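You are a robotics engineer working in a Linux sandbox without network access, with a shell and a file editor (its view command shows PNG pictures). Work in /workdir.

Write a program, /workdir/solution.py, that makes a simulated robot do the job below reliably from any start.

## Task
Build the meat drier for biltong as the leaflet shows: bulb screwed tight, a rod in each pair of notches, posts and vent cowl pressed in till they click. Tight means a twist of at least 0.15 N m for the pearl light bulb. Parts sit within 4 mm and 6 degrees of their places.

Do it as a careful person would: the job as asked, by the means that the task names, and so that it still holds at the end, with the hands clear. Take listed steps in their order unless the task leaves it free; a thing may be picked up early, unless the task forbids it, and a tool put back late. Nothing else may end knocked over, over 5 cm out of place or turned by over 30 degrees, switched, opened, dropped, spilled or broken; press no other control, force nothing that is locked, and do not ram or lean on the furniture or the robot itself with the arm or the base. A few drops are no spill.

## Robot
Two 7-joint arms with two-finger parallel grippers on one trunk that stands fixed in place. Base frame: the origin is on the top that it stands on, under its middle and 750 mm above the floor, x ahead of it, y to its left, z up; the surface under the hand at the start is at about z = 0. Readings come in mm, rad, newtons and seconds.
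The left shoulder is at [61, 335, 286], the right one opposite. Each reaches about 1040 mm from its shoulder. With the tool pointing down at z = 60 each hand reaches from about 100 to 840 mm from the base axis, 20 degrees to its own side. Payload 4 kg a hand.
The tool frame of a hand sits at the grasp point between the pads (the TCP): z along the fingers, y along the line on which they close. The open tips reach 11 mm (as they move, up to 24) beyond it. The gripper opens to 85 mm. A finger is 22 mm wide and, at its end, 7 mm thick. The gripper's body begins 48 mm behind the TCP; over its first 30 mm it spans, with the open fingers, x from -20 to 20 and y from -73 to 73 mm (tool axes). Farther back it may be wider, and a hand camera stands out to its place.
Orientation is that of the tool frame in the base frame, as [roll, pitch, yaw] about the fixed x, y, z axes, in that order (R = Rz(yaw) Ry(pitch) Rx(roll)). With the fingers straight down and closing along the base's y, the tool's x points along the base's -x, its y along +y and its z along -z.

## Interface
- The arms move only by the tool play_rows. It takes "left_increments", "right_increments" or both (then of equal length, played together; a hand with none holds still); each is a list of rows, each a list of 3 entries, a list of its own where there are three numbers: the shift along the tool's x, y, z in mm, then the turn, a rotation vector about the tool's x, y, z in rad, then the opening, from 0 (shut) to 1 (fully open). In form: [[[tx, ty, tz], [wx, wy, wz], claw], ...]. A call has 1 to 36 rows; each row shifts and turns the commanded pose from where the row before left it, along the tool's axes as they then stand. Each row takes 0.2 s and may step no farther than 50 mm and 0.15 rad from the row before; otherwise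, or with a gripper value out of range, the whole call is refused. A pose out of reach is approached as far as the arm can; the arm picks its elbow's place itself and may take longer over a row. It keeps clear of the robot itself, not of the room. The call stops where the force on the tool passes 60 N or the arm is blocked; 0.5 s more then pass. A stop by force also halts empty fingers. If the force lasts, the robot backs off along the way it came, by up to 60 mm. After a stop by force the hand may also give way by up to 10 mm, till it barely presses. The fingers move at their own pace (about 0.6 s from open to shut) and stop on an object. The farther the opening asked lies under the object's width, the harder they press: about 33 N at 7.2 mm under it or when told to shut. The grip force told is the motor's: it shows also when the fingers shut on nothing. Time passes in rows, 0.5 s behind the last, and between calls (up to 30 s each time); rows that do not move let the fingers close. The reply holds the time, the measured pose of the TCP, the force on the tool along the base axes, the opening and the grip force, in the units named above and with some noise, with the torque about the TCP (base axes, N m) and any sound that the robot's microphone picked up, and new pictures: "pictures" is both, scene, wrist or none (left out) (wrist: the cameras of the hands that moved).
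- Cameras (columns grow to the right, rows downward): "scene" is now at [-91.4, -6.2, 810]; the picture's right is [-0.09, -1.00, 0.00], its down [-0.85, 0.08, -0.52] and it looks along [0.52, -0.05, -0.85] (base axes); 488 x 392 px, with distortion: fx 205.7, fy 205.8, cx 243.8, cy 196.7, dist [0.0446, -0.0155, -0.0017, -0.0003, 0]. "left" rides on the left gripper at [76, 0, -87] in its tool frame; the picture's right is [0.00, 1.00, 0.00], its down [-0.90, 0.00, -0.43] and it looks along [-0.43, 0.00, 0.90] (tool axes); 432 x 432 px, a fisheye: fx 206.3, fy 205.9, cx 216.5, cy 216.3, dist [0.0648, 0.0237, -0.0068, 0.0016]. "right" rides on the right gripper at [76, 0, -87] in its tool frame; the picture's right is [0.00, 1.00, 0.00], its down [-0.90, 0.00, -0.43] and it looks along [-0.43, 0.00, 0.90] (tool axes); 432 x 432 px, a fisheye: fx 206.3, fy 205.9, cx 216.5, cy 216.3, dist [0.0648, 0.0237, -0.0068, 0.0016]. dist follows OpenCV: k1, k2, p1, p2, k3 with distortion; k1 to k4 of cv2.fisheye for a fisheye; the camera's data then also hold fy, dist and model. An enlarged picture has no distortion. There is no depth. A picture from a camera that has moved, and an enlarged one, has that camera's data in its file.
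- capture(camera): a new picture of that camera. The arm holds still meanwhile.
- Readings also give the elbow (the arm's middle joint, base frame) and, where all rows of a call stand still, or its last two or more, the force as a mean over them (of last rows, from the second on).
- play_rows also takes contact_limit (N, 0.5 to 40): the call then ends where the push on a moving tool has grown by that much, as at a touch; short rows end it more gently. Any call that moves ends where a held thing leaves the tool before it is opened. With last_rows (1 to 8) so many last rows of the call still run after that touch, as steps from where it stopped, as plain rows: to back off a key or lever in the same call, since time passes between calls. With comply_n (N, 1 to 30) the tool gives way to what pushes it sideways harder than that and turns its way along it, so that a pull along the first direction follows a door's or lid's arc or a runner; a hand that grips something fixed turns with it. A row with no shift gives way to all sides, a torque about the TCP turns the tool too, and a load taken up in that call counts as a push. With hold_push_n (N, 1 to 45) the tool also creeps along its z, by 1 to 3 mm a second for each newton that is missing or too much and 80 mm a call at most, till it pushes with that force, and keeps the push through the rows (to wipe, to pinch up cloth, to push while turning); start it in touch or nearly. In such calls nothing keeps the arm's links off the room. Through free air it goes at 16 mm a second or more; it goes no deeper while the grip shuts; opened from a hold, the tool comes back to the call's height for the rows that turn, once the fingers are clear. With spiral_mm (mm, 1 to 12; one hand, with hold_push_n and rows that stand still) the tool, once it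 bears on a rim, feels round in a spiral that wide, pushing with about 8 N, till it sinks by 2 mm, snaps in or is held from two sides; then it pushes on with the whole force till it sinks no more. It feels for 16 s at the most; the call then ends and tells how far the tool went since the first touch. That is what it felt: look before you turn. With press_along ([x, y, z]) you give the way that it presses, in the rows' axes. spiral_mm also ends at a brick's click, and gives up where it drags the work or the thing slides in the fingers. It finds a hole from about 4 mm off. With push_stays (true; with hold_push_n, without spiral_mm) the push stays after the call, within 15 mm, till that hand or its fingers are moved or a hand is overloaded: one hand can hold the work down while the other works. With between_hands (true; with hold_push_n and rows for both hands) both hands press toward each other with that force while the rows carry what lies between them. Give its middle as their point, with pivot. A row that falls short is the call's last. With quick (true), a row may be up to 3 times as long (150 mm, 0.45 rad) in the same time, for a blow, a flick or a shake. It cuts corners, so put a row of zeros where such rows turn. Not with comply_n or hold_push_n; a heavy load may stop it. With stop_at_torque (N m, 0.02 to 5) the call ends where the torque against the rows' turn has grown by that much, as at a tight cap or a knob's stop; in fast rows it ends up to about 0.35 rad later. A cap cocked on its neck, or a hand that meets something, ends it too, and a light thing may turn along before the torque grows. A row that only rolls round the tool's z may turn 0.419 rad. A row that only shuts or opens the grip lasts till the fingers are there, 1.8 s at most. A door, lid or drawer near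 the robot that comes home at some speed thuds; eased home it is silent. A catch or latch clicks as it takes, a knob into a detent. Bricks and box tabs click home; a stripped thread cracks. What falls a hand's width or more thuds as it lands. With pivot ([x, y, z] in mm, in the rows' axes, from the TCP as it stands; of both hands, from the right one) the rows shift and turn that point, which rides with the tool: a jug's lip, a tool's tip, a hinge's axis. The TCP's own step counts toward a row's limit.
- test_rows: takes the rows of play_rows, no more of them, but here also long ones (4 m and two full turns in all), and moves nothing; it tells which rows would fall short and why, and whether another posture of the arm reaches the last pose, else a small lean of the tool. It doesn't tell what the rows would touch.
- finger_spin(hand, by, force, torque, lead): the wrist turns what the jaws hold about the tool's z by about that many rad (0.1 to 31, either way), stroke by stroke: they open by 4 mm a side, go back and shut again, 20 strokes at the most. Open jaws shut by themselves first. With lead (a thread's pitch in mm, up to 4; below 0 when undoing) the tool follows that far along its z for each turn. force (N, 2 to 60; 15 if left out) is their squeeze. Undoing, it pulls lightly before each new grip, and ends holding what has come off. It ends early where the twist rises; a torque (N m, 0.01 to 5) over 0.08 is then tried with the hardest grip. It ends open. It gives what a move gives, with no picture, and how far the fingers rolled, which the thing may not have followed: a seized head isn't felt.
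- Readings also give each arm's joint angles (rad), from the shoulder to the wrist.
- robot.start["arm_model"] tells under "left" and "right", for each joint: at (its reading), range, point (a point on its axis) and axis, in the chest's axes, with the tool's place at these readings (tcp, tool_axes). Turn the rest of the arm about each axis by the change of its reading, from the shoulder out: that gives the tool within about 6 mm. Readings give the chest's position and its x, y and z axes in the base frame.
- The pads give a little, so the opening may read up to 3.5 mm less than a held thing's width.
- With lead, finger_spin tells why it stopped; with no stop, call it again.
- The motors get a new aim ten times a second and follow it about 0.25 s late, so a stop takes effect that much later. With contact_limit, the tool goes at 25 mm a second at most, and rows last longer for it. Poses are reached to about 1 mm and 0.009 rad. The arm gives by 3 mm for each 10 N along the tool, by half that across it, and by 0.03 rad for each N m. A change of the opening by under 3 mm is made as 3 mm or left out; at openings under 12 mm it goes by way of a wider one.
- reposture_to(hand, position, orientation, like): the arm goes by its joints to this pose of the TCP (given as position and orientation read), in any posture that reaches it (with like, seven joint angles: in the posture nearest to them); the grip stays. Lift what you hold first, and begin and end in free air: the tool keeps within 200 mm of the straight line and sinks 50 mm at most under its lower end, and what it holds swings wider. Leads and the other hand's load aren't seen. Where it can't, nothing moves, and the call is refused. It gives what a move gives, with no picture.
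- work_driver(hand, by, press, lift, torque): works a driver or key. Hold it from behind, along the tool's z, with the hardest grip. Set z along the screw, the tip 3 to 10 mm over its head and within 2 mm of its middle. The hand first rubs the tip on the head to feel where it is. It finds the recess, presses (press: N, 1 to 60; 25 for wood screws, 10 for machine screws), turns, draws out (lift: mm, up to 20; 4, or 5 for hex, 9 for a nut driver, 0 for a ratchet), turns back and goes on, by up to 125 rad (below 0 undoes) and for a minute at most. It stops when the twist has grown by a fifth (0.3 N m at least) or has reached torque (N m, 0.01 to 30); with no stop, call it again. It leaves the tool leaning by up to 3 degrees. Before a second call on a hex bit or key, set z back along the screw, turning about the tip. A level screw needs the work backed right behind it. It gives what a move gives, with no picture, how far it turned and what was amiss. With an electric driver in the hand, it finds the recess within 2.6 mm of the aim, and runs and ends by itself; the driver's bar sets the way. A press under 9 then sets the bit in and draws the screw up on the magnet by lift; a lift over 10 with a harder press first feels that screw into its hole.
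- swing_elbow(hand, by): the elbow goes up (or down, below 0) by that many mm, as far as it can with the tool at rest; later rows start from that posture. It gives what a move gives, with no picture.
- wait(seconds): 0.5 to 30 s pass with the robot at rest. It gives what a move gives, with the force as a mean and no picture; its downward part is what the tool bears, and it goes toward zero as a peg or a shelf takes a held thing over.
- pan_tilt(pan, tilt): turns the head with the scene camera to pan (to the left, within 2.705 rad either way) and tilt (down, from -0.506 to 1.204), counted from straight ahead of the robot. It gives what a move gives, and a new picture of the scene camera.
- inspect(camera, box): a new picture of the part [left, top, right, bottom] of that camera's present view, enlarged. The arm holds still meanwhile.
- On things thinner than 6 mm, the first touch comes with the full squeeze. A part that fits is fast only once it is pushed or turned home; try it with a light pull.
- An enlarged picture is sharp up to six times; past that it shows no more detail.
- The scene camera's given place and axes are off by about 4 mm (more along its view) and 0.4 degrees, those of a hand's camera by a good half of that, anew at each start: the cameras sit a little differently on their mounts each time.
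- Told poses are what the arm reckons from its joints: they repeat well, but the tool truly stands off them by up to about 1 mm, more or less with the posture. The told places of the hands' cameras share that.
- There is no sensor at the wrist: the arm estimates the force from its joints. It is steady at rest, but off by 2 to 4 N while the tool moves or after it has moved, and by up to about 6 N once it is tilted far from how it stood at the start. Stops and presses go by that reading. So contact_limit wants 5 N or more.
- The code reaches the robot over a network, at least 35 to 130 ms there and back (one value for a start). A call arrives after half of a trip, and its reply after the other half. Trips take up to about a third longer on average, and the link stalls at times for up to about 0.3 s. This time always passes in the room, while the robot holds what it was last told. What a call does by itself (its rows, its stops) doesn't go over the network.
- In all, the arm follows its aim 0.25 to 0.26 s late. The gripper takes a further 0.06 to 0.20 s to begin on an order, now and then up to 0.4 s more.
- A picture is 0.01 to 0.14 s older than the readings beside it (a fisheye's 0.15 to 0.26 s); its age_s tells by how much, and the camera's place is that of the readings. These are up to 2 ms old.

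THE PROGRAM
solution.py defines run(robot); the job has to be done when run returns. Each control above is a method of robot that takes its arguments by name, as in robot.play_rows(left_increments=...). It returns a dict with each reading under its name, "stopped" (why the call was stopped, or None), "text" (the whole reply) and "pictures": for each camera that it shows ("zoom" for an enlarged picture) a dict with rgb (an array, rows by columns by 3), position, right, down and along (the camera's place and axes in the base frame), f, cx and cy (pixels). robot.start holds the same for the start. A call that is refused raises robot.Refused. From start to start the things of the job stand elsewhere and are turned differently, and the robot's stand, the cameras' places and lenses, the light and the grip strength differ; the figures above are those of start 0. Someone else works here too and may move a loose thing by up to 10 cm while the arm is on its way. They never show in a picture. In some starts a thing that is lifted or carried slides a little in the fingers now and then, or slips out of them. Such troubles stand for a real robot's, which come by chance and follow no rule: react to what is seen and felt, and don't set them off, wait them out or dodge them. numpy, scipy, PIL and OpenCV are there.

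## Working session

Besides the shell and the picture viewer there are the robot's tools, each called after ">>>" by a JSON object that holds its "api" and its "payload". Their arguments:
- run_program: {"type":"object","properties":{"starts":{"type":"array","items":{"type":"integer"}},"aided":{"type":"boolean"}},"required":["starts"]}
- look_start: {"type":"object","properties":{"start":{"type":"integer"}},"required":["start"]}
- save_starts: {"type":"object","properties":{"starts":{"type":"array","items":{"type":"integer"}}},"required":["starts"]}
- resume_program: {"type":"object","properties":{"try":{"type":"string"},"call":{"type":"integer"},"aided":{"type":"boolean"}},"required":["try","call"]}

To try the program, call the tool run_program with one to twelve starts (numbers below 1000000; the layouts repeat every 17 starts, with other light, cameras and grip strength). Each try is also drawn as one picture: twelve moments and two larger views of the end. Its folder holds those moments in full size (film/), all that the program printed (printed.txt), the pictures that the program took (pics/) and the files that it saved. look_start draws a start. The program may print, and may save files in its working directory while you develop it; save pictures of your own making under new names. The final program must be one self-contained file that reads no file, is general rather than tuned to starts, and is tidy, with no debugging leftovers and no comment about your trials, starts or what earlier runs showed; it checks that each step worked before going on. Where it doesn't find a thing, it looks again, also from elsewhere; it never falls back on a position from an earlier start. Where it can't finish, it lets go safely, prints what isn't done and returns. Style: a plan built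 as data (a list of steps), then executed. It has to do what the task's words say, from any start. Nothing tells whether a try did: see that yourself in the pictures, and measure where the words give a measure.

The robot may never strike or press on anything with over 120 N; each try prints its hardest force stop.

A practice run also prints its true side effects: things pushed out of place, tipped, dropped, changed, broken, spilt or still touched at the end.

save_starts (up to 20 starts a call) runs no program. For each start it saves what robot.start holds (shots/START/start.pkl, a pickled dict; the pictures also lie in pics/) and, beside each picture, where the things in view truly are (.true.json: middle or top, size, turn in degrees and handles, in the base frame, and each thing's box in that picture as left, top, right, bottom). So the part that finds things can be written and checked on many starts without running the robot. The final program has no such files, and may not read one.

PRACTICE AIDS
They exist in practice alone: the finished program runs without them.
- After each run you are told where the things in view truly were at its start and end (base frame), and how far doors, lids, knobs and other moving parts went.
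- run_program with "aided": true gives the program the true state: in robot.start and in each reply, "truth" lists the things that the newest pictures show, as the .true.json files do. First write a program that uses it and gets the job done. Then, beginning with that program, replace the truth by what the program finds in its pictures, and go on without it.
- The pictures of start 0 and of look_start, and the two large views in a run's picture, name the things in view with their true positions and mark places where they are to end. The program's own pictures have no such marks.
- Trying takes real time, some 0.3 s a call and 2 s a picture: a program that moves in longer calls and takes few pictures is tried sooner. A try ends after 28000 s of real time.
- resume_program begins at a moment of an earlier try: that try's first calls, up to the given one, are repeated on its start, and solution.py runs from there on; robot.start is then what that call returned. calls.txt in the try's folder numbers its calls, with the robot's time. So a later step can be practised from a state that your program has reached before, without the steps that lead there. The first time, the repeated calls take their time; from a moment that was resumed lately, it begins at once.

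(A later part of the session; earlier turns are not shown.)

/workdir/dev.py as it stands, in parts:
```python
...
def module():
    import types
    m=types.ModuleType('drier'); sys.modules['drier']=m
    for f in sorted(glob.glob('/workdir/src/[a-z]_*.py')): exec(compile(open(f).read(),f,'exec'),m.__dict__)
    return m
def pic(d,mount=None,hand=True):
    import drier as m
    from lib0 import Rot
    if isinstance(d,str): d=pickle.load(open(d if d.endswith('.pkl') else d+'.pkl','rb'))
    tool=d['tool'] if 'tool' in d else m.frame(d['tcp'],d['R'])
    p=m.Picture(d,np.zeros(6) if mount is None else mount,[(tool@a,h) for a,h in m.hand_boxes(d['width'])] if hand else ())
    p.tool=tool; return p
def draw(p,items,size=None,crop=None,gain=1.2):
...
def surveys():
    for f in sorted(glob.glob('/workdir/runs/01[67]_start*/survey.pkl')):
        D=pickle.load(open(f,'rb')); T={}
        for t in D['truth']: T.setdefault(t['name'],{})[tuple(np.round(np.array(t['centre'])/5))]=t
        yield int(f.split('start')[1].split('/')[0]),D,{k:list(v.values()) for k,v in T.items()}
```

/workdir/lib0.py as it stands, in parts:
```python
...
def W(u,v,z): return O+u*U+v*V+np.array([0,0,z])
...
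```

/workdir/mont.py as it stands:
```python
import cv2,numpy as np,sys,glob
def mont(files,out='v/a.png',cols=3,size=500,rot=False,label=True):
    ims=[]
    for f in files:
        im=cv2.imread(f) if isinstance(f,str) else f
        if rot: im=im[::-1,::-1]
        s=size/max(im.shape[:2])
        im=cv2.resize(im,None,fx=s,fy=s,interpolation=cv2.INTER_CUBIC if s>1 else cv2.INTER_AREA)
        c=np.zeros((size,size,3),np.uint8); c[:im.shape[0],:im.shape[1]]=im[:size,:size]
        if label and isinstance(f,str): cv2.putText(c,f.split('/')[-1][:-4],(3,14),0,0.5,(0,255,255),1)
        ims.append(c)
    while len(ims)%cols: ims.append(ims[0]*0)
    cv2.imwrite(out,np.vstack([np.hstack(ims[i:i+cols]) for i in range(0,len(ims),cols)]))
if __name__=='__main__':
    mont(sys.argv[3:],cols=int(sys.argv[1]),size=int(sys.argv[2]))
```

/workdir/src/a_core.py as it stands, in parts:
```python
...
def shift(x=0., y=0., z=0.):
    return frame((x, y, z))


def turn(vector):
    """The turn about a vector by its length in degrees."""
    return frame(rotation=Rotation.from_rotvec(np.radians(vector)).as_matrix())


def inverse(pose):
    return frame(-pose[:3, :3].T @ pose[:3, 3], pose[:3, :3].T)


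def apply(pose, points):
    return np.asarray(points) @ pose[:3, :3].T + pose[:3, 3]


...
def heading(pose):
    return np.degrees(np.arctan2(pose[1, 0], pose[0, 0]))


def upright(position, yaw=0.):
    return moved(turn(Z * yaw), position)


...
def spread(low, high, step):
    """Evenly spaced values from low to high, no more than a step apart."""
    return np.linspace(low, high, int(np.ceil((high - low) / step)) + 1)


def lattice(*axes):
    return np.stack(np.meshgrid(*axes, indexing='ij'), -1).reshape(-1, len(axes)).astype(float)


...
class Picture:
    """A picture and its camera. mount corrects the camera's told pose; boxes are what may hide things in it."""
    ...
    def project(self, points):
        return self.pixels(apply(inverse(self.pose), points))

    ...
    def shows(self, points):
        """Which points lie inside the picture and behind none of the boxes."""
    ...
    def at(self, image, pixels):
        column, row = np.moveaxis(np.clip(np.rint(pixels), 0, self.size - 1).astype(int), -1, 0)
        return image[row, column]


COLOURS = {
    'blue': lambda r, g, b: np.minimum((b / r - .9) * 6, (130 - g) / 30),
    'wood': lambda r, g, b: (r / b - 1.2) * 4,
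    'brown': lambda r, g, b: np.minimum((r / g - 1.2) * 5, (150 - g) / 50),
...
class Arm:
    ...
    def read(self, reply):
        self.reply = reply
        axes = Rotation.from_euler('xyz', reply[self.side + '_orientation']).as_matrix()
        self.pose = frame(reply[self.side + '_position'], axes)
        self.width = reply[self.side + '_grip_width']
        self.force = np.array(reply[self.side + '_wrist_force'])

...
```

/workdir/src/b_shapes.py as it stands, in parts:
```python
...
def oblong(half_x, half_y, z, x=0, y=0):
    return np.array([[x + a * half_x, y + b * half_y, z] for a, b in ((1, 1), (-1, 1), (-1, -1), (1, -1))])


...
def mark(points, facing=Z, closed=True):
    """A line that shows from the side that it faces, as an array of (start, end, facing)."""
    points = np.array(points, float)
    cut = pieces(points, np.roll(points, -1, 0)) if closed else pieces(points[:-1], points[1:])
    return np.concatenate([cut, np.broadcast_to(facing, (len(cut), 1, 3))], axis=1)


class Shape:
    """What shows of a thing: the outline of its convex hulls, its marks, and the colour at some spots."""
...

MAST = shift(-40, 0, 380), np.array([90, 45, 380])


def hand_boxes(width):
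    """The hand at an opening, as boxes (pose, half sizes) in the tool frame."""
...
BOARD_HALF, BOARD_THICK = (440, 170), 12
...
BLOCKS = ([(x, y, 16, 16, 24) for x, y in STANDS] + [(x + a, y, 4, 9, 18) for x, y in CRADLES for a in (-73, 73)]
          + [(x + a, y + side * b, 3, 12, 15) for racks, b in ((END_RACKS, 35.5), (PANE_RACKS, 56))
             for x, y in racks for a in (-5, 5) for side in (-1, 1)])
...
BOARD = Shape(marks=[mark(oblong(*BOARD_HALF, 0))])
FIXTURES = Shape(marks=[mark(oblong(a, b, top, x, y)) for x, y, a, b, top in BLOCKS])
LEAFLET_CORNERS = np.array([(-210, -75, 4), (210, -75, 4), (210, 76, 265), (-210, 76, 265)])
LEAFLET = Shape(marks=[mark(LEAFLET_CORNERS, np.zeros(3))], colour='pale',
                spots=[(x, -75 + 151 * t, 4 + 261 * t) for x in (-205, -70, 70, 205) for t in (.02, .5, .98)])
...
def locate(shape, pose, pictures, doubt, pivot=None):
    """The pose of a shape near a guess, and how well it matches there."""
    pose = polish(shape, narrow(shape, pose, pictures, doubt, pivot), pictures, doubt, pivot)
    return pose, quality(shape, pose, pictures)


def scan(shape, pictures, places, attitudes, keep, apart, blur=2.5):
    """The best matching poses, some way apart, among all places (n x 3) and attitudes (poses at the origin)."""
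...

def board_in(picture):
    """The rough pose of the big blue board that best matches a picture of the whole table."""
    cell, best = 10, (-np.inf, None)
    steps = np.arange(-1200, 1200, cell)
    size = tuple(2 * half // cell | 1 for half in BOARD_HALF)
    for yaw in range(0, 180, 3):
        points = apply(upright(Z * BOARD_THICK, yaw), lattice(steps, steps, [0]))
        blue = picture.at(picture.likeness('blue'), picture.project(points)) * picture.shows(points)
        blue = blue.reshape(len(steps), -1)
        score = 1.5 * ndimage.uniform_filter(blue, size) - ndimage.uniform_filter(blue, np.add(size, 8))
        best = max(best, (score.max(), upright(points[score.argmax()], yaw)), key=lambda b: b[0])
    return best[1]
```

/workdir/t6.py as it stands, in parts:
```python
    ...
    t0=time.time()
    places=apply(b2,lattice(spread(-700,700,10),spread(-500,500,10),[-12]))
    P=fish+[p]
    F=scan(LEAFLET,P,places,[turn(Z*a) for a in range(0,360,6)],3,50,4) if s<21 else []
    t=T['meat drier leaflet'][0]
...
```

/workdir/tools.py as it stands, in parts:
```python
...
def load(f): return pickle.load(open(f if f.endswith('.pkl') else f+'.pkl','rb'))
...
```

```bash
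cd /workdir; python3 - <<'E'
s=open('src/b_shapes.py').read()
s=s[:s.index('def board_in')]+'''def board_in(picture):
    """The rough pose of the board, the bluest big thing in a picture of the whole table."""
    smooth = cv2.GaussianBlur(picture.rgb, (0, 0), 1) + 4
    blueness = np.log(smooth[..., 2] / smooth[..., 0])
    blueness = np.clip((blueness - np.percentile(blueness, 92)) / .12, 0, 1)
    cell, best = 10, (-np.inf, None)
    steps = np.arange(-1100, 1100, cell)
    size = tuple(2 * half // cell | 1 for half in BOARD_HALF)
    for yaw in range(0, 180, 3):
        points = apply(upright(Z * BOARD_THICK, yaw), lattice(steps, steps, [0]))
        near = picture.shows(points) & (np.linalg.norm(points, axis=1) < 1100)
        blue = (picture.at(blueness, picture.project(points)) * near).reshape(len(steps), -1)
        score = 1.5 * ndimage.uniform_filter(blue, size) - ndimage.uniform_filter(blue, np.add(size, 8))
        best = max(best, (score.max(), upright(points[score.argmax()], yaw)), key=lambda b: b[0])
    return best[1]
'''
open('src/b_shapes.py','w').write(s)
s=open('src/a_core.py').read()
s=s.replace("""    'blue': lambda r, g, b: np.minimum((b / r - .9) * 6, (130 - g) / 30),\n""","")
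open('src/a_core.py','w').write(s)
s=open('t6.py').read()
s=s.replace("""places=apply(b2,lattice(spread(-700,700,10),spread(-500,500,10),[-12]))""","""places=apply(b2,lattice(spread(-600,600,12),spread(-450,450,12),[-12]))""").replace("range(0,360,6)],3,50,4) if s<21 else []","range(0,360,10)],2,50,6)").replace("P=fish+[p]","P=fish")
open('t6.py','w').write(s)
E
python3 t6.py
```

```text
18 [-96.5 964. ] 75.0 [-103.4  956.3] 0.03 [(array([-103.4,  956.3]), '72.9 0.00'), (array([-102.1,  957.7]), '-106.4 0.18')] 0.6
   leaf [ 399.1 1109.7 -133. ] -45.5 130.0 0.53 20s
   leaf [ 265.6 1248.8 -133. ] -46.4 130.0 0.48 21s
20 [-311.6 1318.2] 111.00000000000001 [-306.5 1305.8] 0.14 [(array([-306.5, 1305.8]), '107.1 0.00'), (array([-306.5, 1305.8]), '-72.9 0.00')] 0.4
   leaf [ 198.4 1247.  -133. ] -46.0 135.0 0.49 15s
   leaf [  91.  1368.8 -133. ] -49.5 135.0 0.23 15s
21 [ -64.8 1106. ] 51.0 [ -73.9 1085.5] -0.02 [(array([ -73.9, 1085.5]), '45.5 0.00'), (array([ -73.9, 1085.5]), '-134.5 0.00')] 0.4
   leaf [ 287.  1543.3 -133. ] -44.8 132.0 0.29 18s
   leaf [ 243.9 1240.5 -133. ] -46.5 132.0 0.44 18s
22 [-344.  -999.8] 12.0 [-344.  -999.8] 0.00 [(array([-344. , -999.8]), '12.0 0.00'), (array([-344. , -999.8]), '-168.0 0.00')] 0.2
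   leaf [ 121.2  -71.  -133. ] 140.3 140.0 0.41 11s
   leaf [  14. -138. -133.] -39.8 140.0 0.31 11s
24 [ -98.2 1061.3] 66.0 [ -83.6 1110.8] -0.03 [(array([ -83.6, 1110.8]), '65.4 0.00'), (array([ -83.6, 1110.8]), '-114.6 0.00')] 0.3
   leaf [ 278.2 1212.5 -133. ] -46.5 133.0 0.49 15s
   leaf [ 197.4 1296.7 -133. ] -46.5 133.0 0.36 15s
27 [-194.7 1094.9] 89.99999999999999 [-207.8 1093.9] 0.04 [(array([-207.8, 1093.9]), '92.3 0.00'), (array([-207.8, 1093.9]), '-87.7 0.00')] 0.4
   leaf [ 290.1 1174.3 -133. ] -46.1 131.0 0.51 18s
   leaf [ 282.4 1577.1 -133. ] -43.3 131.0 0.41 18s
28 [-104.7 1044.9] 89.99999999999999 [-119. 1048.] 0.05 [(array([-119., 1048.]), '90.3 0.00'), (array([-123.8, 1038.9]), '-88.8 0.21')] 0.5
   leaf [ 383.9 1123.9 -133. ] -45.6 142.0 0.52 18s
   leaf [ 295.7 1216.3 -133. ] -46.5 142.0 0.50 18s
29 [-171.2  994.4] 75.0 [-142.   991.1] 0.04 [(array([-142. ,  991.1]), '81.5 0.00'), (array([-152.4,  963.4]), '-98.9 0.18')] 0.5
   leaf [ 139.  1323.7 -133. ] -46.2 137.0 0.33 19s
   leaf [ 218.1 1241.9 -133. ] -46.0 137.0 0.47 20s
30 [-209.1 1140.8] 92.99999999999999 [-133.9 1152.1] 0.11 [(array([-133.9, 1152.1]), '85.7 0.00'), (array([-133.9, 1152.1]), '-94.3 0.00')] 0.4
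   leaf [ 310.8 1190.  -133. ] -45.8 127.0 0.53 17s
   leaf [ 354.5 1144.7 -133. ] -45.8 127.0 0.50 17s
32 [-102.8 1086.9] 57.0 [ 372.7 1195.8] 0.28 [(array([ 372.7, 1195.8]), '44.1 0.00'), (array([ 372.7, 1195.8]), '-135.9 0.00')] 0.4
   leaf [ 392.5 1099.7 -133. ] -45.3 131.0 0.51 14s
   leaf [ 464.1 1027.1 -133. ] -45.5 131.0 0.47 14s
33 [ -39.7 1137.1] 51.0 [ 546.2 1013.8] 0.47 [(array([ 546.2, 1013.8]), '44.7 0.00'), (array([ 546.2, 1013.8]), '-135.3 0.00')] 0.4
   leaf [ 358.6 1103.9 -133. ] -45.4 136.0 0.52 14s
   leaf [ 414.1 1037.5 -133. ] -49.2 136.0 0.39 14s
0 [ 38.6 674.7] 45; 1 [ 84.8 712.5] 48; 2 [185.9 733.1] 33; 3 [216.4 855.9] 24; 4 [ 15.4 680.7] 51; 5 [ 87. 812.] 33; 6 [ 67.3 787.2] 33; 7 [295.5 908.6] 21; 8 [144.6 738.4] 45; 9 [ 497.3 -863.3] 99; 10 [144.6 639.4] 45; 11 [ 203.3 1202.9] 96; 12 [ 324.  1003.8] 87; 13 [291.2 693.6] 9; 14 [ 61.1 929.6] 30; 15 [ 213.5 1102.8] 93; 16 [ 70.1 562.5] 33; 
```

```bash
cd /workdir; python3 - <<'E'
s=open('src/b_shapes.py').read()
s=s[:s.index('def board_in')]+'''def board_in(pictures):
    """The pose of the big blue board and how well it matches; the first picture shows the whole table."""
    picture, cell = pictures[0], 15
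    smooth = cv2.GaussianBlur(picture.rgb, (0, 0), 1) + 4
    blueness = np.log(smooth[..., 2] / smooth[..., 0])
    steps = np.arange(-1100, 1100, cell)
    size = tuple(2 * half // cell | 1 for half in BOARD_HALF)
    best = {cast: (-np.inf, None) for cast in (.2, .1, 0, -.1, -.2)}
    for yaw in range(0, 180, 3):
        points = apply(upright(Z * BOARD_THICK, yaw), lattice(steps, steps, [0]))
        near = picture.shows(points) & (np.linalg.norm(points, axis=1) < 1100)
        for cast in best:
            blue = np.clip((picture.at(blueness, picture.project(points)) - cast) / .1, 0, 1) * near
            blue = blue.reshape(len(steps), -1)
            score = 1.5 * ndimage.uniform_filter(blue, size) - ndimage.uniform_filter(blue, np.add(size, 6))
            if score.max() > best[cast][0]:
                best[cast] = score.max(), upright(points[score.argmax()], yaw)
    found = [locate(BOARD, pose, pictures, (15, 15, 0, 0, 0, 2)) for _, pose in best.values()]
    return max(found, key=lambda f: f[1] * pictures[0].shows(f[0][None, :3, 3])[0])
'''
open('src/b_shapes.py','w').write(s)
E
cat > t6.py <<'E'
import dev,time,mont,pickle,sys; dev.module()
from drier import *
from lib0 import W
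np.set_printoptions(precision=0,suppress=True,linewidth=170)
M=pickle.load(open('mounts.pkl','rb'))
true=upright(W(0,0,12),135)
for s,D,T in dev.surveys():
    p=Picture(D['scene'],boxes=[MAST])
    fish=[dev.pic(D[f's{k}'],M[s][0]) for k in range(5)]; zo=[dev.pic(D[f's{k}z{i}'],M[s][0]) for k in range(5) for i in (0,1)]
    t0=time.time(); b,q0=board_in([p,fish[2]])
    b2,q=locate(BOARD,b,fish,(10,10,0,0,0,1))
    R=[locate(FIXTURES,b2@turn(Z*a),zo,(3,3,0,0,0,.3)) for a in (0,180)]
    print(s,b[:2,3]-true[:2,3],'%.2f'%q0,b2[:2,3]-true[:2,3],'%.2f'%q,*[f'{p_[:2,3]-true[:2,3]} %.1f %.2f'%(heading(p_),q) for p_,q in R],'%.1fs'%(time.time()-t0),end=' ')
    t0=time.time()
    places=apply(b2,lattice(spread(-600,600,12),spread(-420,420,12),[-12]))
    P=fish
    F=scan(LEAFLET,P,places,[turn(Z*a) for a in range(0,360,10)],3,50,6) if len(sys.argv)>1 else []
    t=T['meat drier leaflet'][0]
    for f in F:
        f,q=locate(LEAFLET,f,P,(6,6,0,0,0,3)); print('|',f[:2,3]-t['centre'][:2],'%.0f %.2f'%(heading(f)-t['yaw'],q),end=' ')
    print('%.0fs'%(time.time()-t0))
E
python3 t6.py 1
```

```text
18 [-162. 1050.] 0.23 [-125. 1050.] 0.10 [-125. 1050.] 88.3 0.00 [-115. 1052.] -91.5 0.29 1.0s | [ 260. 1255.] -177 0.50 | [ 350. 1160.] -176 0.52 | [ 194. 1324.] -177 0.36 16s
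20 [-19. 926.] 0.08 [-11. 932.] 0.01 [-11. 932.] 31.3 0.00 [-11. 932.] -148.7 0.00 1.0s | [ 351. 1091.] -180 0.56 | [  97. 1356.] -183 0.24 | [ 139. 1309.] -181 0.37 17s
21 [ -41. 1163.] 0.13 [ -72. 1190.] -0.04 [ -72. 1190.] 59.1 0.00 [ -72. 1190.] -120.9 0.00 1.0s | [ 307. 1174.] -178 0.51 | [ 280. 1567.] -170 0.34 | [ 229. 1432.] 1 0.41 16s
22 [  44. -901.] 0.25 [  48. -898.] 0.03 [  54. -903.] 115.3 0.11 [  48. -898.] -63.7 0.00 1.1s | [17. 16.] 0 0.80 | [-79. -39.] 1 0.27 | [102. -55.] 0 0.43 12s
24 [  56. -940.] 0.25 [  73. -914.] 0.10 [  73. -914.] 118.5 0.00 [  73. -914.] -61.5 0.00 0.9s | [16. 15.] -0 0.87 | [204. -12.] -189 0.23 | [-76. -30.] -1 0.23 13s
27 [  -1. -944.] 0.20 [  10. -955.] 0.12 [  10. -955.] 103.6 0.00 [  10. -955.] -76.4 0.00 0.9s | [17. 14.] 0 0.79 | [-70. -30.] -1 0.26 | [ -15. -102.] -181 0.29 12s
28 [-128.  899.] 0.10 [-134.  904.] -0.00 [-134.  904.] 76.9 0.00 [-128.  911.] -103.0 0.16 1.1s | [ 309. 1202.] -188 0.56 | [ 200. 1317.] -188 0.36 | [ 160. 1355.] -187 0.28 20s
29 [ -96. -931.] 0.17 [-108. -934.] 0.11 [-108. -934.] 98.8 0.00 [-108. -934.] -81.2 0.00 1.0s | [18. 16.] 0 0.82 | [-616.  -54.] -180 0.30 | [-341.    8.] 0 0.20 12s
30 [-1585. -1005.] 0.00 [-1585. -1005.] 0.00 [-1585. -1005.] 0.0 0.00 [-1585. -1005.] 180.0 0.00 0.9s 9s
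32 [  82. -851.] 0.15 [  99. -828.] 0.24 [ 120. -831.] 128.5 0.19 [  99. -828.] -49.9 0.00 1.3s | [16. 12.] 0 0.89 | [-256.  -78.] -3 0.22 | [ 89. -72.] 0 0.51 15s
33 [-111. 1034.] 0.12 [-120.  985.] -0.01 [-120.  985.] 62.2 0.00 [-120.  985.] -117.8 0.00 1.2s | [ 243. 1224.] -182 0.47 | [ 173. 1297.] -183 0.37 | [-378. 1522.] -4 0.31 20s
```

```bash
cd /workdir; python3 - <<'E'
s=open('src/b_shapes.py').read()
s=s.replace("""MAST = shift(-40, 0, 380), np.array([90, 45, 380])


""","")
s=s.replace("""        near = picture.shows(points) & (np.linalg.norm(points, axis=1) < 1100)
""","""        behind_mast = (points[:, 0] < 60) & (abs(points[:, 1]) < 130)
        near = picture.shows(points) & ~behind_mast & (np.linalg.norm(points, axis=1) < 1100)
""").replace("(.2, .1, 0, -.1, -.2)","(.15, .05, -.05, -.15)")
s=s.replace("key=lambda f: f[1] * pictures[0].shows(f[0][None, :3, 3])[0])","key=lambda f: f[1])")
open('src/b_shapes.py','w').write(s)
E
sed -i 's/,boxes=\[MAST\]//' t6.py; python3 t6.py
```

```text
18 [ 2. -3.] 0.61 [-1.  2.] 0.63 [-3. -3.] 134.5 0.19 [-16.  30.] -46.5 0.10 1.7s 0s
20 [1. 0.] 0.52 [1. 0.] 0.58 [-4. -4.] 134.3 0.20 [-12.  -9.] -45.5 0.03 1.8s 0s
21 [ 2. -1.] 0.47 [1. 0.] 0.55 [ 0. -3.] 134.9 0.21 [13. 11.] -45.1 0.09 1.8s 0s
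22 [1. 0.] 0.57 [ 3. -0.] 0.59 [ 1. -3.] 135.0 0.20 [ 7. -0.] -44.7 -0.02 1.7s 0s
24 [ 2. -1.] 0.53 [-1.  1.] 0.63 [-6. -3.] 134.4 0.20 [8. 7.] -45.6 0.00 1.8s 0s
27 [-11.  11.] 0.52 [ 1. -1.] 0.61 [-4. -5.] 134.2 0.17 [27. 19.] -47.1 -0.00 1.9s 0s
28 [ 3. -3.] 0.49 [-0.  0.] 0.59 [-4. -1.] 134.8 0.16 [10.  5.] -45.4 0.02 1.7s 0s
29 [ 4. -2.] 0.60 [0. 1.] 0.62 [-2. -2.] 134.8 0.19 [19.  2.] -44.9 0.05 1.8s 0s
30 [ 6. -3.] 0.54 [2. 1.] 0.58 [-3. -3.] 134.1 0.17 [10.  5.] -46.1 0.01 1.9s 0s
32 [ 1. -1.] 0.56 [ 1. -2.] 0.60 [-0. -5.] 134.8 0.19 [ 4. -1.] -45.0 0.02 1.8s 0s
33 [ 2. -3.] 0.56 [ 0. -2.] 0.60 [-3. -5.] 134.5 0.21 [21. 13.] -46.1 0.01 2.0s 0s
```

```bash
cd /workdir; cat > t7.py <<'E'
import dev,time,mont,pickle,sys; dev.module()
from drier import *
from lib0 import W
np.set_printoptions(precision=1,suppress=True,linewidth=170)
M=pickle.load(open('mounts.pkl','rb'))
true=upright(W(0,0,12),135)
acc={}
for s,D,T in dev.surveys():
    fish=[dev.pic(D[f's{k}'],M[s][0]) for k in range(5)]; zo=[dev.pic(D[f's{k}z{i}'],M[s][0]) for k in range(5) for i in (0,1)]
    b,q=locate(BOARD,true,fish+zo,(3,3,0,0,0,.5))
    print(s,apply(inverse(true),b[:3,3]),'%.2f'%heading(b),'base',apply(inverse(b),M[s][1][:3,3]),'posts',np.mean([apply(inverse(b),t['centre']) for t in T['corner post']],0),'rods',np.mean([apply(inverse(b),t['centre']) for t in T['hanging rod']],0))
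    if s==20: mont.mont([dev.draw(p,[(Shape(marks=[mark(oblong(a,bb,top,x,y))]),b) for x,y,a,bb,top in BLOCKS],640,gain=1.5) for p in (zo[4],zo[8],zo[9])],cols=3,size=640)
E
python3 t7.py
```

```text
18 [ 1.9 -0.9  0. ] 135.01 base [-1.6 66.3 26.3] posts [ 311.9 -123.6  109. ] rods [  -2.  -101.3   16. ]
20 [ 0.4 -0.5  0. ] 134.88 base [-0.2 65.3 27.3] posts [ 313.9 -123.1  109. ] rods [   0. -102.   16.]
21 [ 0.6 -0.5 -0. ] 134.92 base [-1.6 65.7 27.9] posts [ 313.6 -123.2  109. ] rods [  -0.3 -101.9   16. ]
22 [-1.4 -1.6  0. ] 135.09 base [ 3.3 65.8 27.2] posts [ 315.2 -123.2  109. ] rods [   1.4 -100.9   16. ]
24 [ 1.8 -0.1  0. ] 135.12 base [-0.7 65.7 27.7] posts [ 311.9 -124.8  109. ] rods [  -1.8 -102.3   16. ]
27 [-0.9 -0.2  0. ] 134.97 base [-0.5 65.5 26.7] posts [ 315.  -123.9  109. ] rods [   1.2 -102.3   16. ]
28 [ 1.  0. -0.] 135.07 base [-0.3 65.6 27.5] posts [ 312.7 -124.8  109. ] rods [  -1.1 -102.2   16. ]
29 [ 1.1 -1.4  0. ] 135.12 base [-1.1 67.2 26.7] posts [ 312.7 -123.5  109. ] rods [  -1.1 -101.1   16. ]
30 [-0.4 -3.2  0. ] 134.87 base [-0.8 68.1 25.8] posts [ 314.7 -120.3  109. ] rods [  0.8 -99.2  16. ]
32 [-1.1  1.3  0. ] 134.95 base [-0.1 65.  28.3] posts [ 315.2 -125.2  109. ] rods [   1.4 -103.7   16. ]
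33 [-1.1  1.8  0. ] 134.90 base [-0.1 64.9 28.8] posts [ 315.4 -125.5  109. ] rods [   1.5 -104.2   16. ]
```

View /workdir/v/a.png

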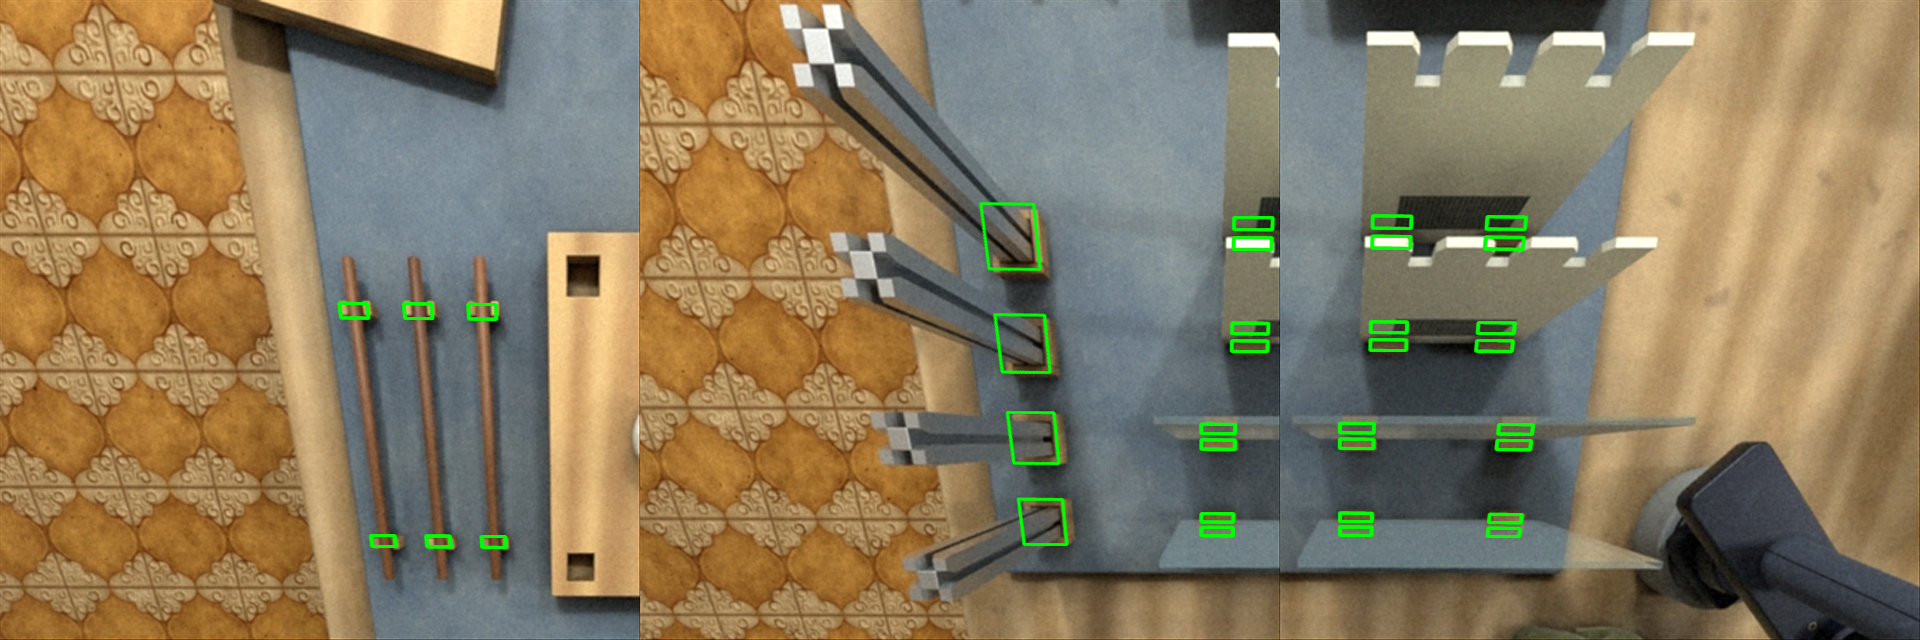

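```bash
cd /workdir; ls runs/015_start2/*.png | xargs -n1 basename | tr '\n' ' '; cd runs/015_start2; python3 ../../mont.py 4 450 q0c.png q0z.png q0a.png q0s.png q2c.png q2z.png q2a.png q2s.png ql3.png ql3z.png q3a.png ql3s.png 2>/dev/null || (cd /workdir; python3 mont.py 4 450 $(for f in q0c q0z q0a q0s q2c q2z q2a q2s ql3 ql3z q3a ql3s; do echo runs/015_start2/$f.png; done)); cd /workdir;  python3 mont.py 4 450 $(for f in q0c q0z q0a q0s q2c q2z q2a q2s ql3 ql3z q3a ql3s; do echo runs/015_start2/$f.png; done); grep -h -i -m2 "spin" -A2 runs/01[01]*/printed.txt runs/01[01]*/log.txt 2>/dev/null | cut -c1-600 | head -8
```

```text
ce.png ces.png cg.png co.png cos.png cs.png cv.png film.png g0.png g0z.png g1.png g1z.png gs.png h0.png h0z.png h1.png h1z.png hs.png le.png les.png lg.png lo.png los.png lr.png ls.png lv.png q0a.png q0c.png q0s.png q0z.png q1a.png q1c.png q1s.png q1z.png q2a.png q2c.png q2s.png q2z.png q3a.png q3c.png q3s.png q3z.png qg0.png qg0z.png qg1.png qg1z.png qg2.png qg2z.png qg3.png qg3z.png ql0.png ql0s.png ql0z.png ql1.png ql1s.png ql1z.png ql2.png ql2s.png ql2z.png ql3.png ql3s.png ql3z.png qv0.png qv1.png qv2.png qv3.png r0c.png r0s.png r1c.png r1s.png r2c.png r2s.png rv0.png rv1.png rv2.png 
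```

View /workdir/v/a.png

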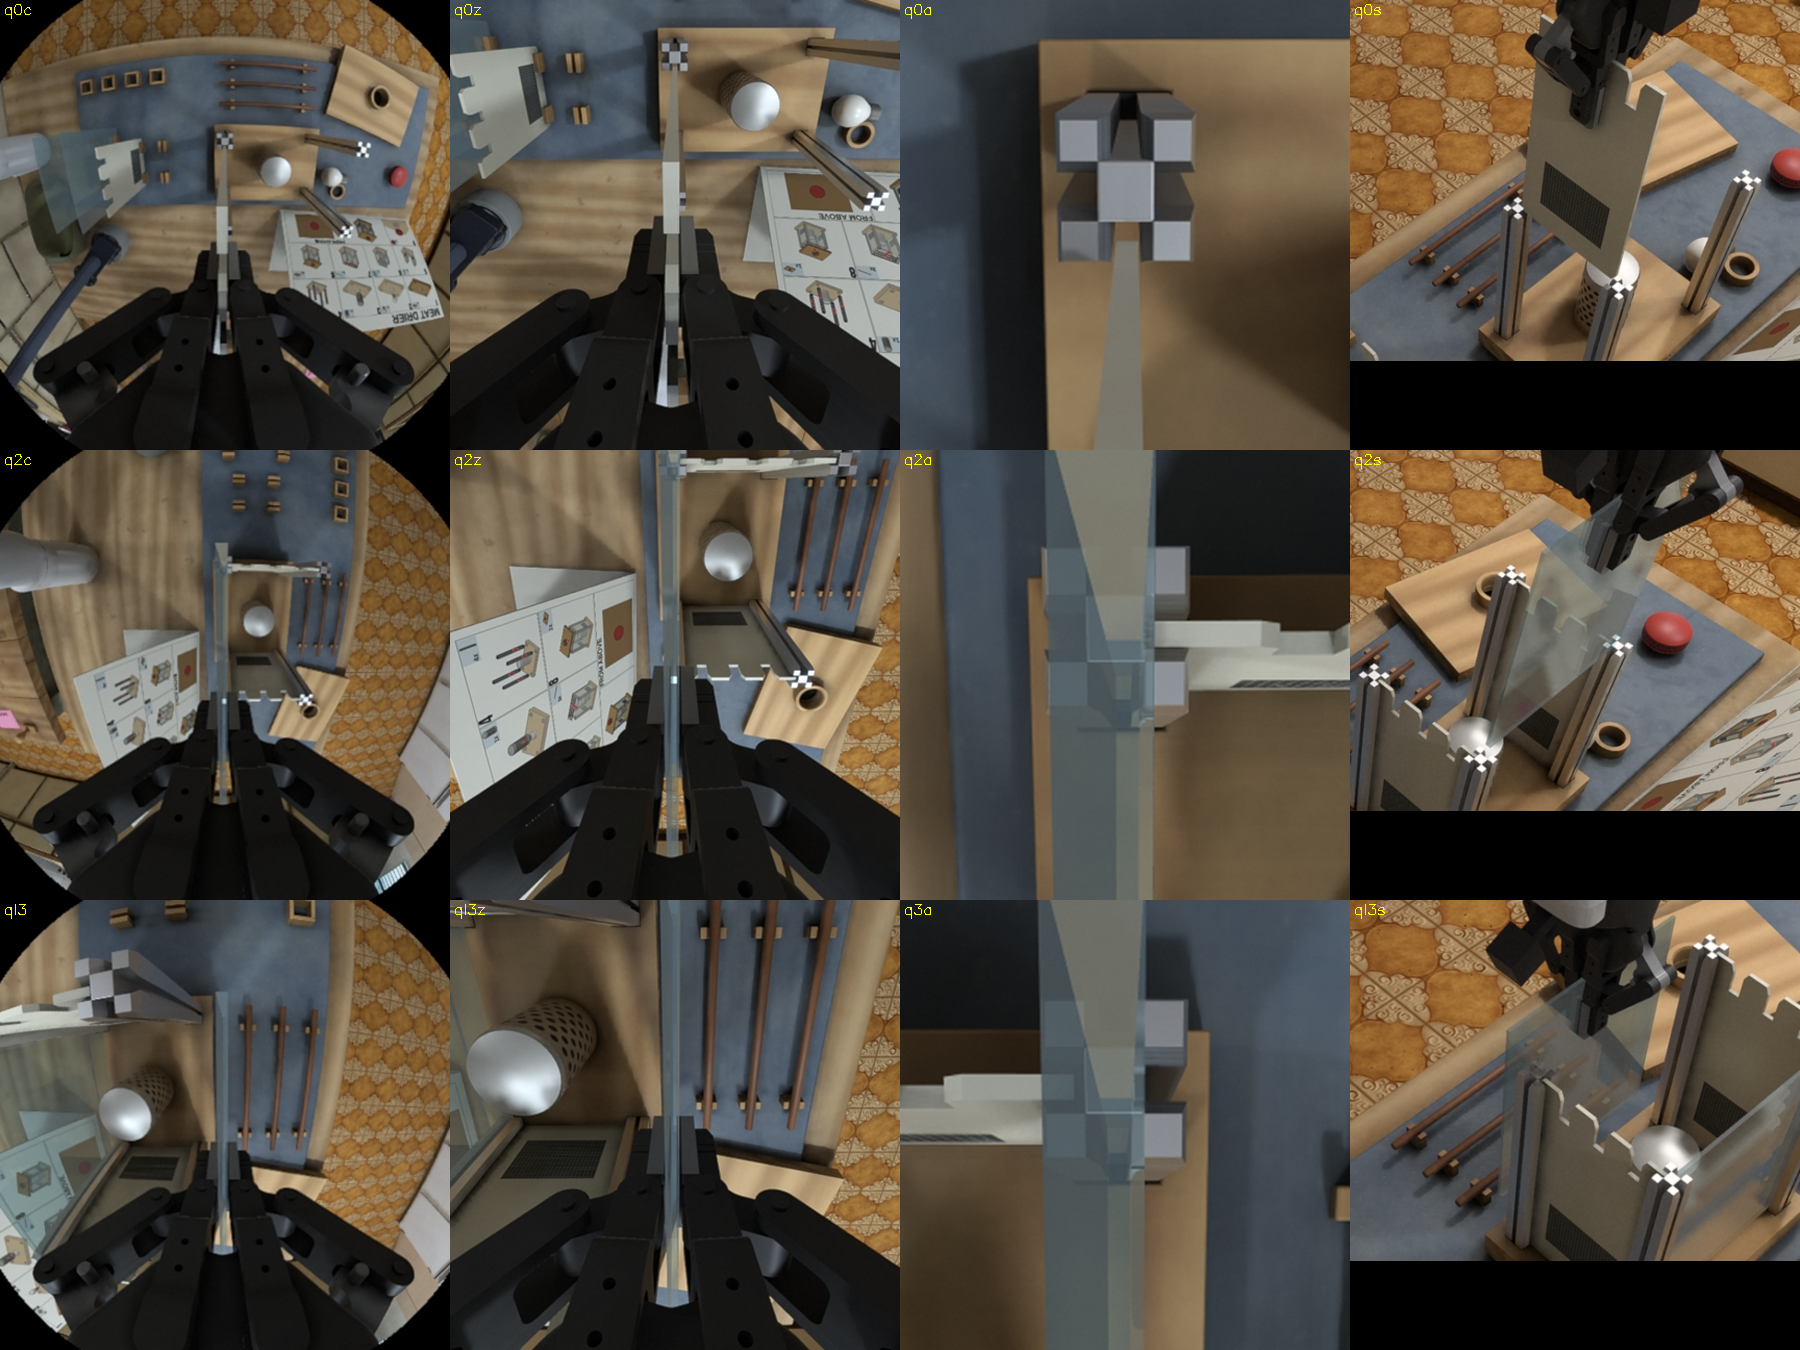

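```bash
cd /workdir; python3 - <<'E'
s=open('src/b_shapes.py').read()
s=s.replace("""FIXTURES = Shape(marks=[mark(oblong(a, b, top, x, y)) for x, y, a, b, top in BLOCKS])\n""","")
open('src/b_shapes.py','w').write(s)
E
grep -rn -i "spin" runs/01[01]*/printed.txt runs/011*/*.txt runs/009*/*.txt 2>/dev/null | cut -c1-700 | head -5; grep -n "def bulb" -A22 exp1.py | cut -c1-250; grep -n "def guard" -A12 exp1.py | cut -c1-250;  grep -n "def rods" -A16 exp1.py | cut -c1-250; python3 -c "import numpy,scipy,cv2,sys;print(numpy.__version__,scipy.__version__,cv2.__version__,sys.version)"; python3 - <<'E'
import json,glob
for k in (1,3,4,10,13):
    for t in json.load(open(f'/workdir/shots/{k}/pics/000_scene.true.json'))['things']:
        if t['name'] in('pearl light bulb','vent cowl','meat drier leaflet'): print(k,{a:b for a,b in t.items() if a!='box'})
E
```

```text
runs/009_start7/calls.txt:11:11 78.9 s finger_spin
runs/009_start7/printed.txt:4:spin t=78.9 uvz=[ 0.2 65.4 96.3] F=[0.8 0.2 1.8] M=[0.21 0.12 0.03] w=64.5 g=0.2 fingers rolled: 12.357 | strokes: 6 | stopped: the twist at the wrist rose to the torque asked for
10:def bulb(A):
11-    R=down(-45); b=W(-185.7,124.7,59.5)
12-    A.go((b+Z*150,R),claw=65); A.exact(b+Z*60,R); A.go((b,R),step=20)
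13-    A.grip(38); A.go((b+Z*90,R),step=20)
14-    h=W(0,65,68)
15-    A.go((h+Z*80,R),step=25); A.exact(h+Z*53,R)
16-    A.go((h+Z*20,R),step=3,contact_limit=6,tag='bulb down')
17-    A.read(A.robot.finger_spin(hand='right',by=20,force=15,torque=0.25,lead=3.6)); A.say('spin')
18-    A.aim=(A.p.copy(),A.R.copy()); A.claw=A.width/85
19-    A.go((h+Z*150,A.R),step=25); print(A.q); A.go((h+Z*150,R))
20-def guard(A):
21-    R=down(-45); g=np.array(truth(A,'bulb guard')[0]['centre']); g[2]=106
22-    A.go((g+Z*110,R),claw=80); A.exact(g+Z*40,R); A.go((g-Z*10,R),step=20); A.grip(45,'grip guard')
23-    A.go((g+Z*130,R),step=25); A.go((W(0,65,236),R),step=25); A.exact(W(0,65,220),R)
24-    A.go((W(0,65,115),R),step=5,contact_limit=8,tag='guard down')
25-    A.grip(80); A.go((W(0,65,280),R))
26-def posts(A):
27-    R=down(-45)
28-    for k,(u,(hu,hv)) in enumerate(zip([230,286,342,398],[(-90,125),(90,125),(-90,5),(90,5)])):
29-        t=W(u,-125,230)
30-        A.go((W(120,-80,280),R),(t+Z*30,R),claw=40); A.exact(t+Z*28,R); A.cap(f'pv{k}'); A.go((t-Z*30,R),step=15); A.grip(0,'grip post')
31-        A.go((t+Z*0,R),step=10,tag='lift')
32-        way=[W(u,-75,230),W(160,-75,230),W(150,-60,245)]
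20:def guard(A):
21-    R=down(-45); g=np.array(truth(A,'bulb guard')[0]['centre']); g[2]=106
22-    A.go((g+Z*110,R),claw=80); A.exact(g+Z*40,R); A.go((g-Z*10,R),step=20); A.grip(45,'grip guard')
23-    A.go((g+Z*130,R),step=25); A.go((W(0,65,236),R),step=25); A.exact(W(0,65,220),R)
24-    A.go((W(0,65,115),R),step=5,contact_limit=8,tag='guard down')
25-    A.grip(80); A.go((W(0,65,280),R))
26-def posts(A):
27-    R=down(-45)
28-    for k,(u,(hu,hv)) in enumerate(zip([230,286,342,398],[(-90,125),(90,125),(-90,5),(90,5)])):
29-        t=W(u,-125,230)
30-        A.go((W(120,-80,280),R),(t+Z*30,R),claw=40); A.exact(t+Z*28,R); A.cap(f'pv{k}'); A.go((t-Z*30,R),step=15); A.grip(0,'grip post')
31-        A.go((t+Z*0,R),step=10,tag='lift')
32-        way=[W(u,-75,230),W(160,-75,230),W(150,-60,245)]
52:def rods(A):
53-    R=down(-45)
54-    for k,(v,hv) in enumerate(zip([-145,-103,-61],[95,65,35])):
55-        t=W(0,v,39)
56-        A.go((W(0,-100,300),R),claw=22); A.go((W(0,-140,250),R),(W(0,-140,100),R),(t+Z*40,R)); A.exact(t+Z*30,R); A.cap(f'rv{k}'); A.go((t,R),step=10); A.grip(0,'grip rod')
57-        A.go((W(0,v,70),R),(W(0,-140,100),R),(W(0,-140,280),R),(W(0,hv,280),R),step=25); A.exact(W(0,hv,262),R); A.cap(f'r{k}c'); A.scene(W(0,hv,240),130,f'r{k}s')
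58-        A.go((W(0,hv,230),R),step=3,contact_limit=5,tag='rod down'); A.grip(18); A.go((W(0,hv,300),R),step=20)
2.3.5 1.16.1 4.12.0 3.13.15 (main, Aug  5 2026, 12:25:43) [GCC 15.3.0]
1 {'name': 'pearl light bulb', 'centre': [582.0, -287.0, 31.0], 'size': [45.0, 45.0, 70.0], 'yaw': 22.0, 'tilt': 78, 'foot_top_z': [-6.0, 68.0]}
1 {'name': 'vent cowl', 'centre': [668.0, -442.0, 28.0], 'size': [56.0, 56.0, 31.0], 'yaw': 135.0, 'tilt': 0, 'foot_top_z': [12.0, 43.0]}
1 {'name': 'meat drier leaflet', 'centre': [430.0, -483.0, 133.0], 'size': [420.0, 193.0, 265.0], 'yaw': 130.0, 'tilt': 0, 'foot_top_z': [0.0, 265.0]}
3 {'name': 'pearl light bulb', 'centre': [305.0, -260.0, 19.0], 'size': [45.0, 45.0, 70.0], 'yaw': -146.0, 'tilt': 77, 'foot_top_z': [-16.0, 54.0]}
3 {'name': 'vent cowl', 'centre': [698.0, -465.0, 28.0], 'size': [56.0, 56.0, 31.0], 'yaw': 55.0, 'tilt': 0, 'foot_top_z': [12.0, 43.0]}
4 {'name': 'pearl light bulb', 'centre': [584.0, -267.0, 31.0], 'size': [45.0, 45.0, 70.0], 'yaw': -110.0, 'tilt': 77, 'foot_top_z': [-4.0, 66.0]}
4 {'name': 'vent cowl', 'centre': [737.0, -488.0, 22.0], 'size': [56.0, 56.0, 31.0], 'yaw': -69.0, 'tilt': 25, 'foot_top_z': [-8.0, 51.0]}
4 {'name': 'meat drier leaflet', 'centre': [439.0, -461.0, 133.0], 'size': [420.0, 193.0, 265.0], 'yaw': 132.0, 'tilt': 0, 'foot_top_z': [0.0, 265.0]}
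10 {'name': 'pearl light bulb', 'centre': [732.0, -487.0, 24.0], 'size': [45.0, 45.0, 70.0], 'yaw': 83.0, 'tilt': 95, 'foot_top_z': [-10.0, 57.0]}
10 {'name': 'vent cowl', 'centre': [636.0, -372.0, 28.0], 'size': [56.0, 56.0, 31.0], 'yaw': -19.0, 'tilt': 0, 'foot_top_z': [12.0, 43.0]}
10 {'name': 'meat drier leaflet', 'centre': [454.0, -465.0, 133.0], 'size': [420.0, 193.0, 265.0], 'yaw': 131.0, 'tilt': 0, 'foot_top_z': [0.0, 265.0]}
13 {'name': 'pearl light bulb', 'centre': [527.0, -315.0, 47.0], 'size': [45.0, 45.0, 70.0], 'yaw': 135.0, 'tilt': 0, 'foot_top_z': [12.0, 82.0]}
13 {'name': 'vent cowl', 'centre': [767.0, -464.0, 16.0], 'size': [56.0, 56.0, 31.0], 'yaw': -57.0, 'tilt': 3, 'foot_top_z': [-1.0, 34.0]}
```

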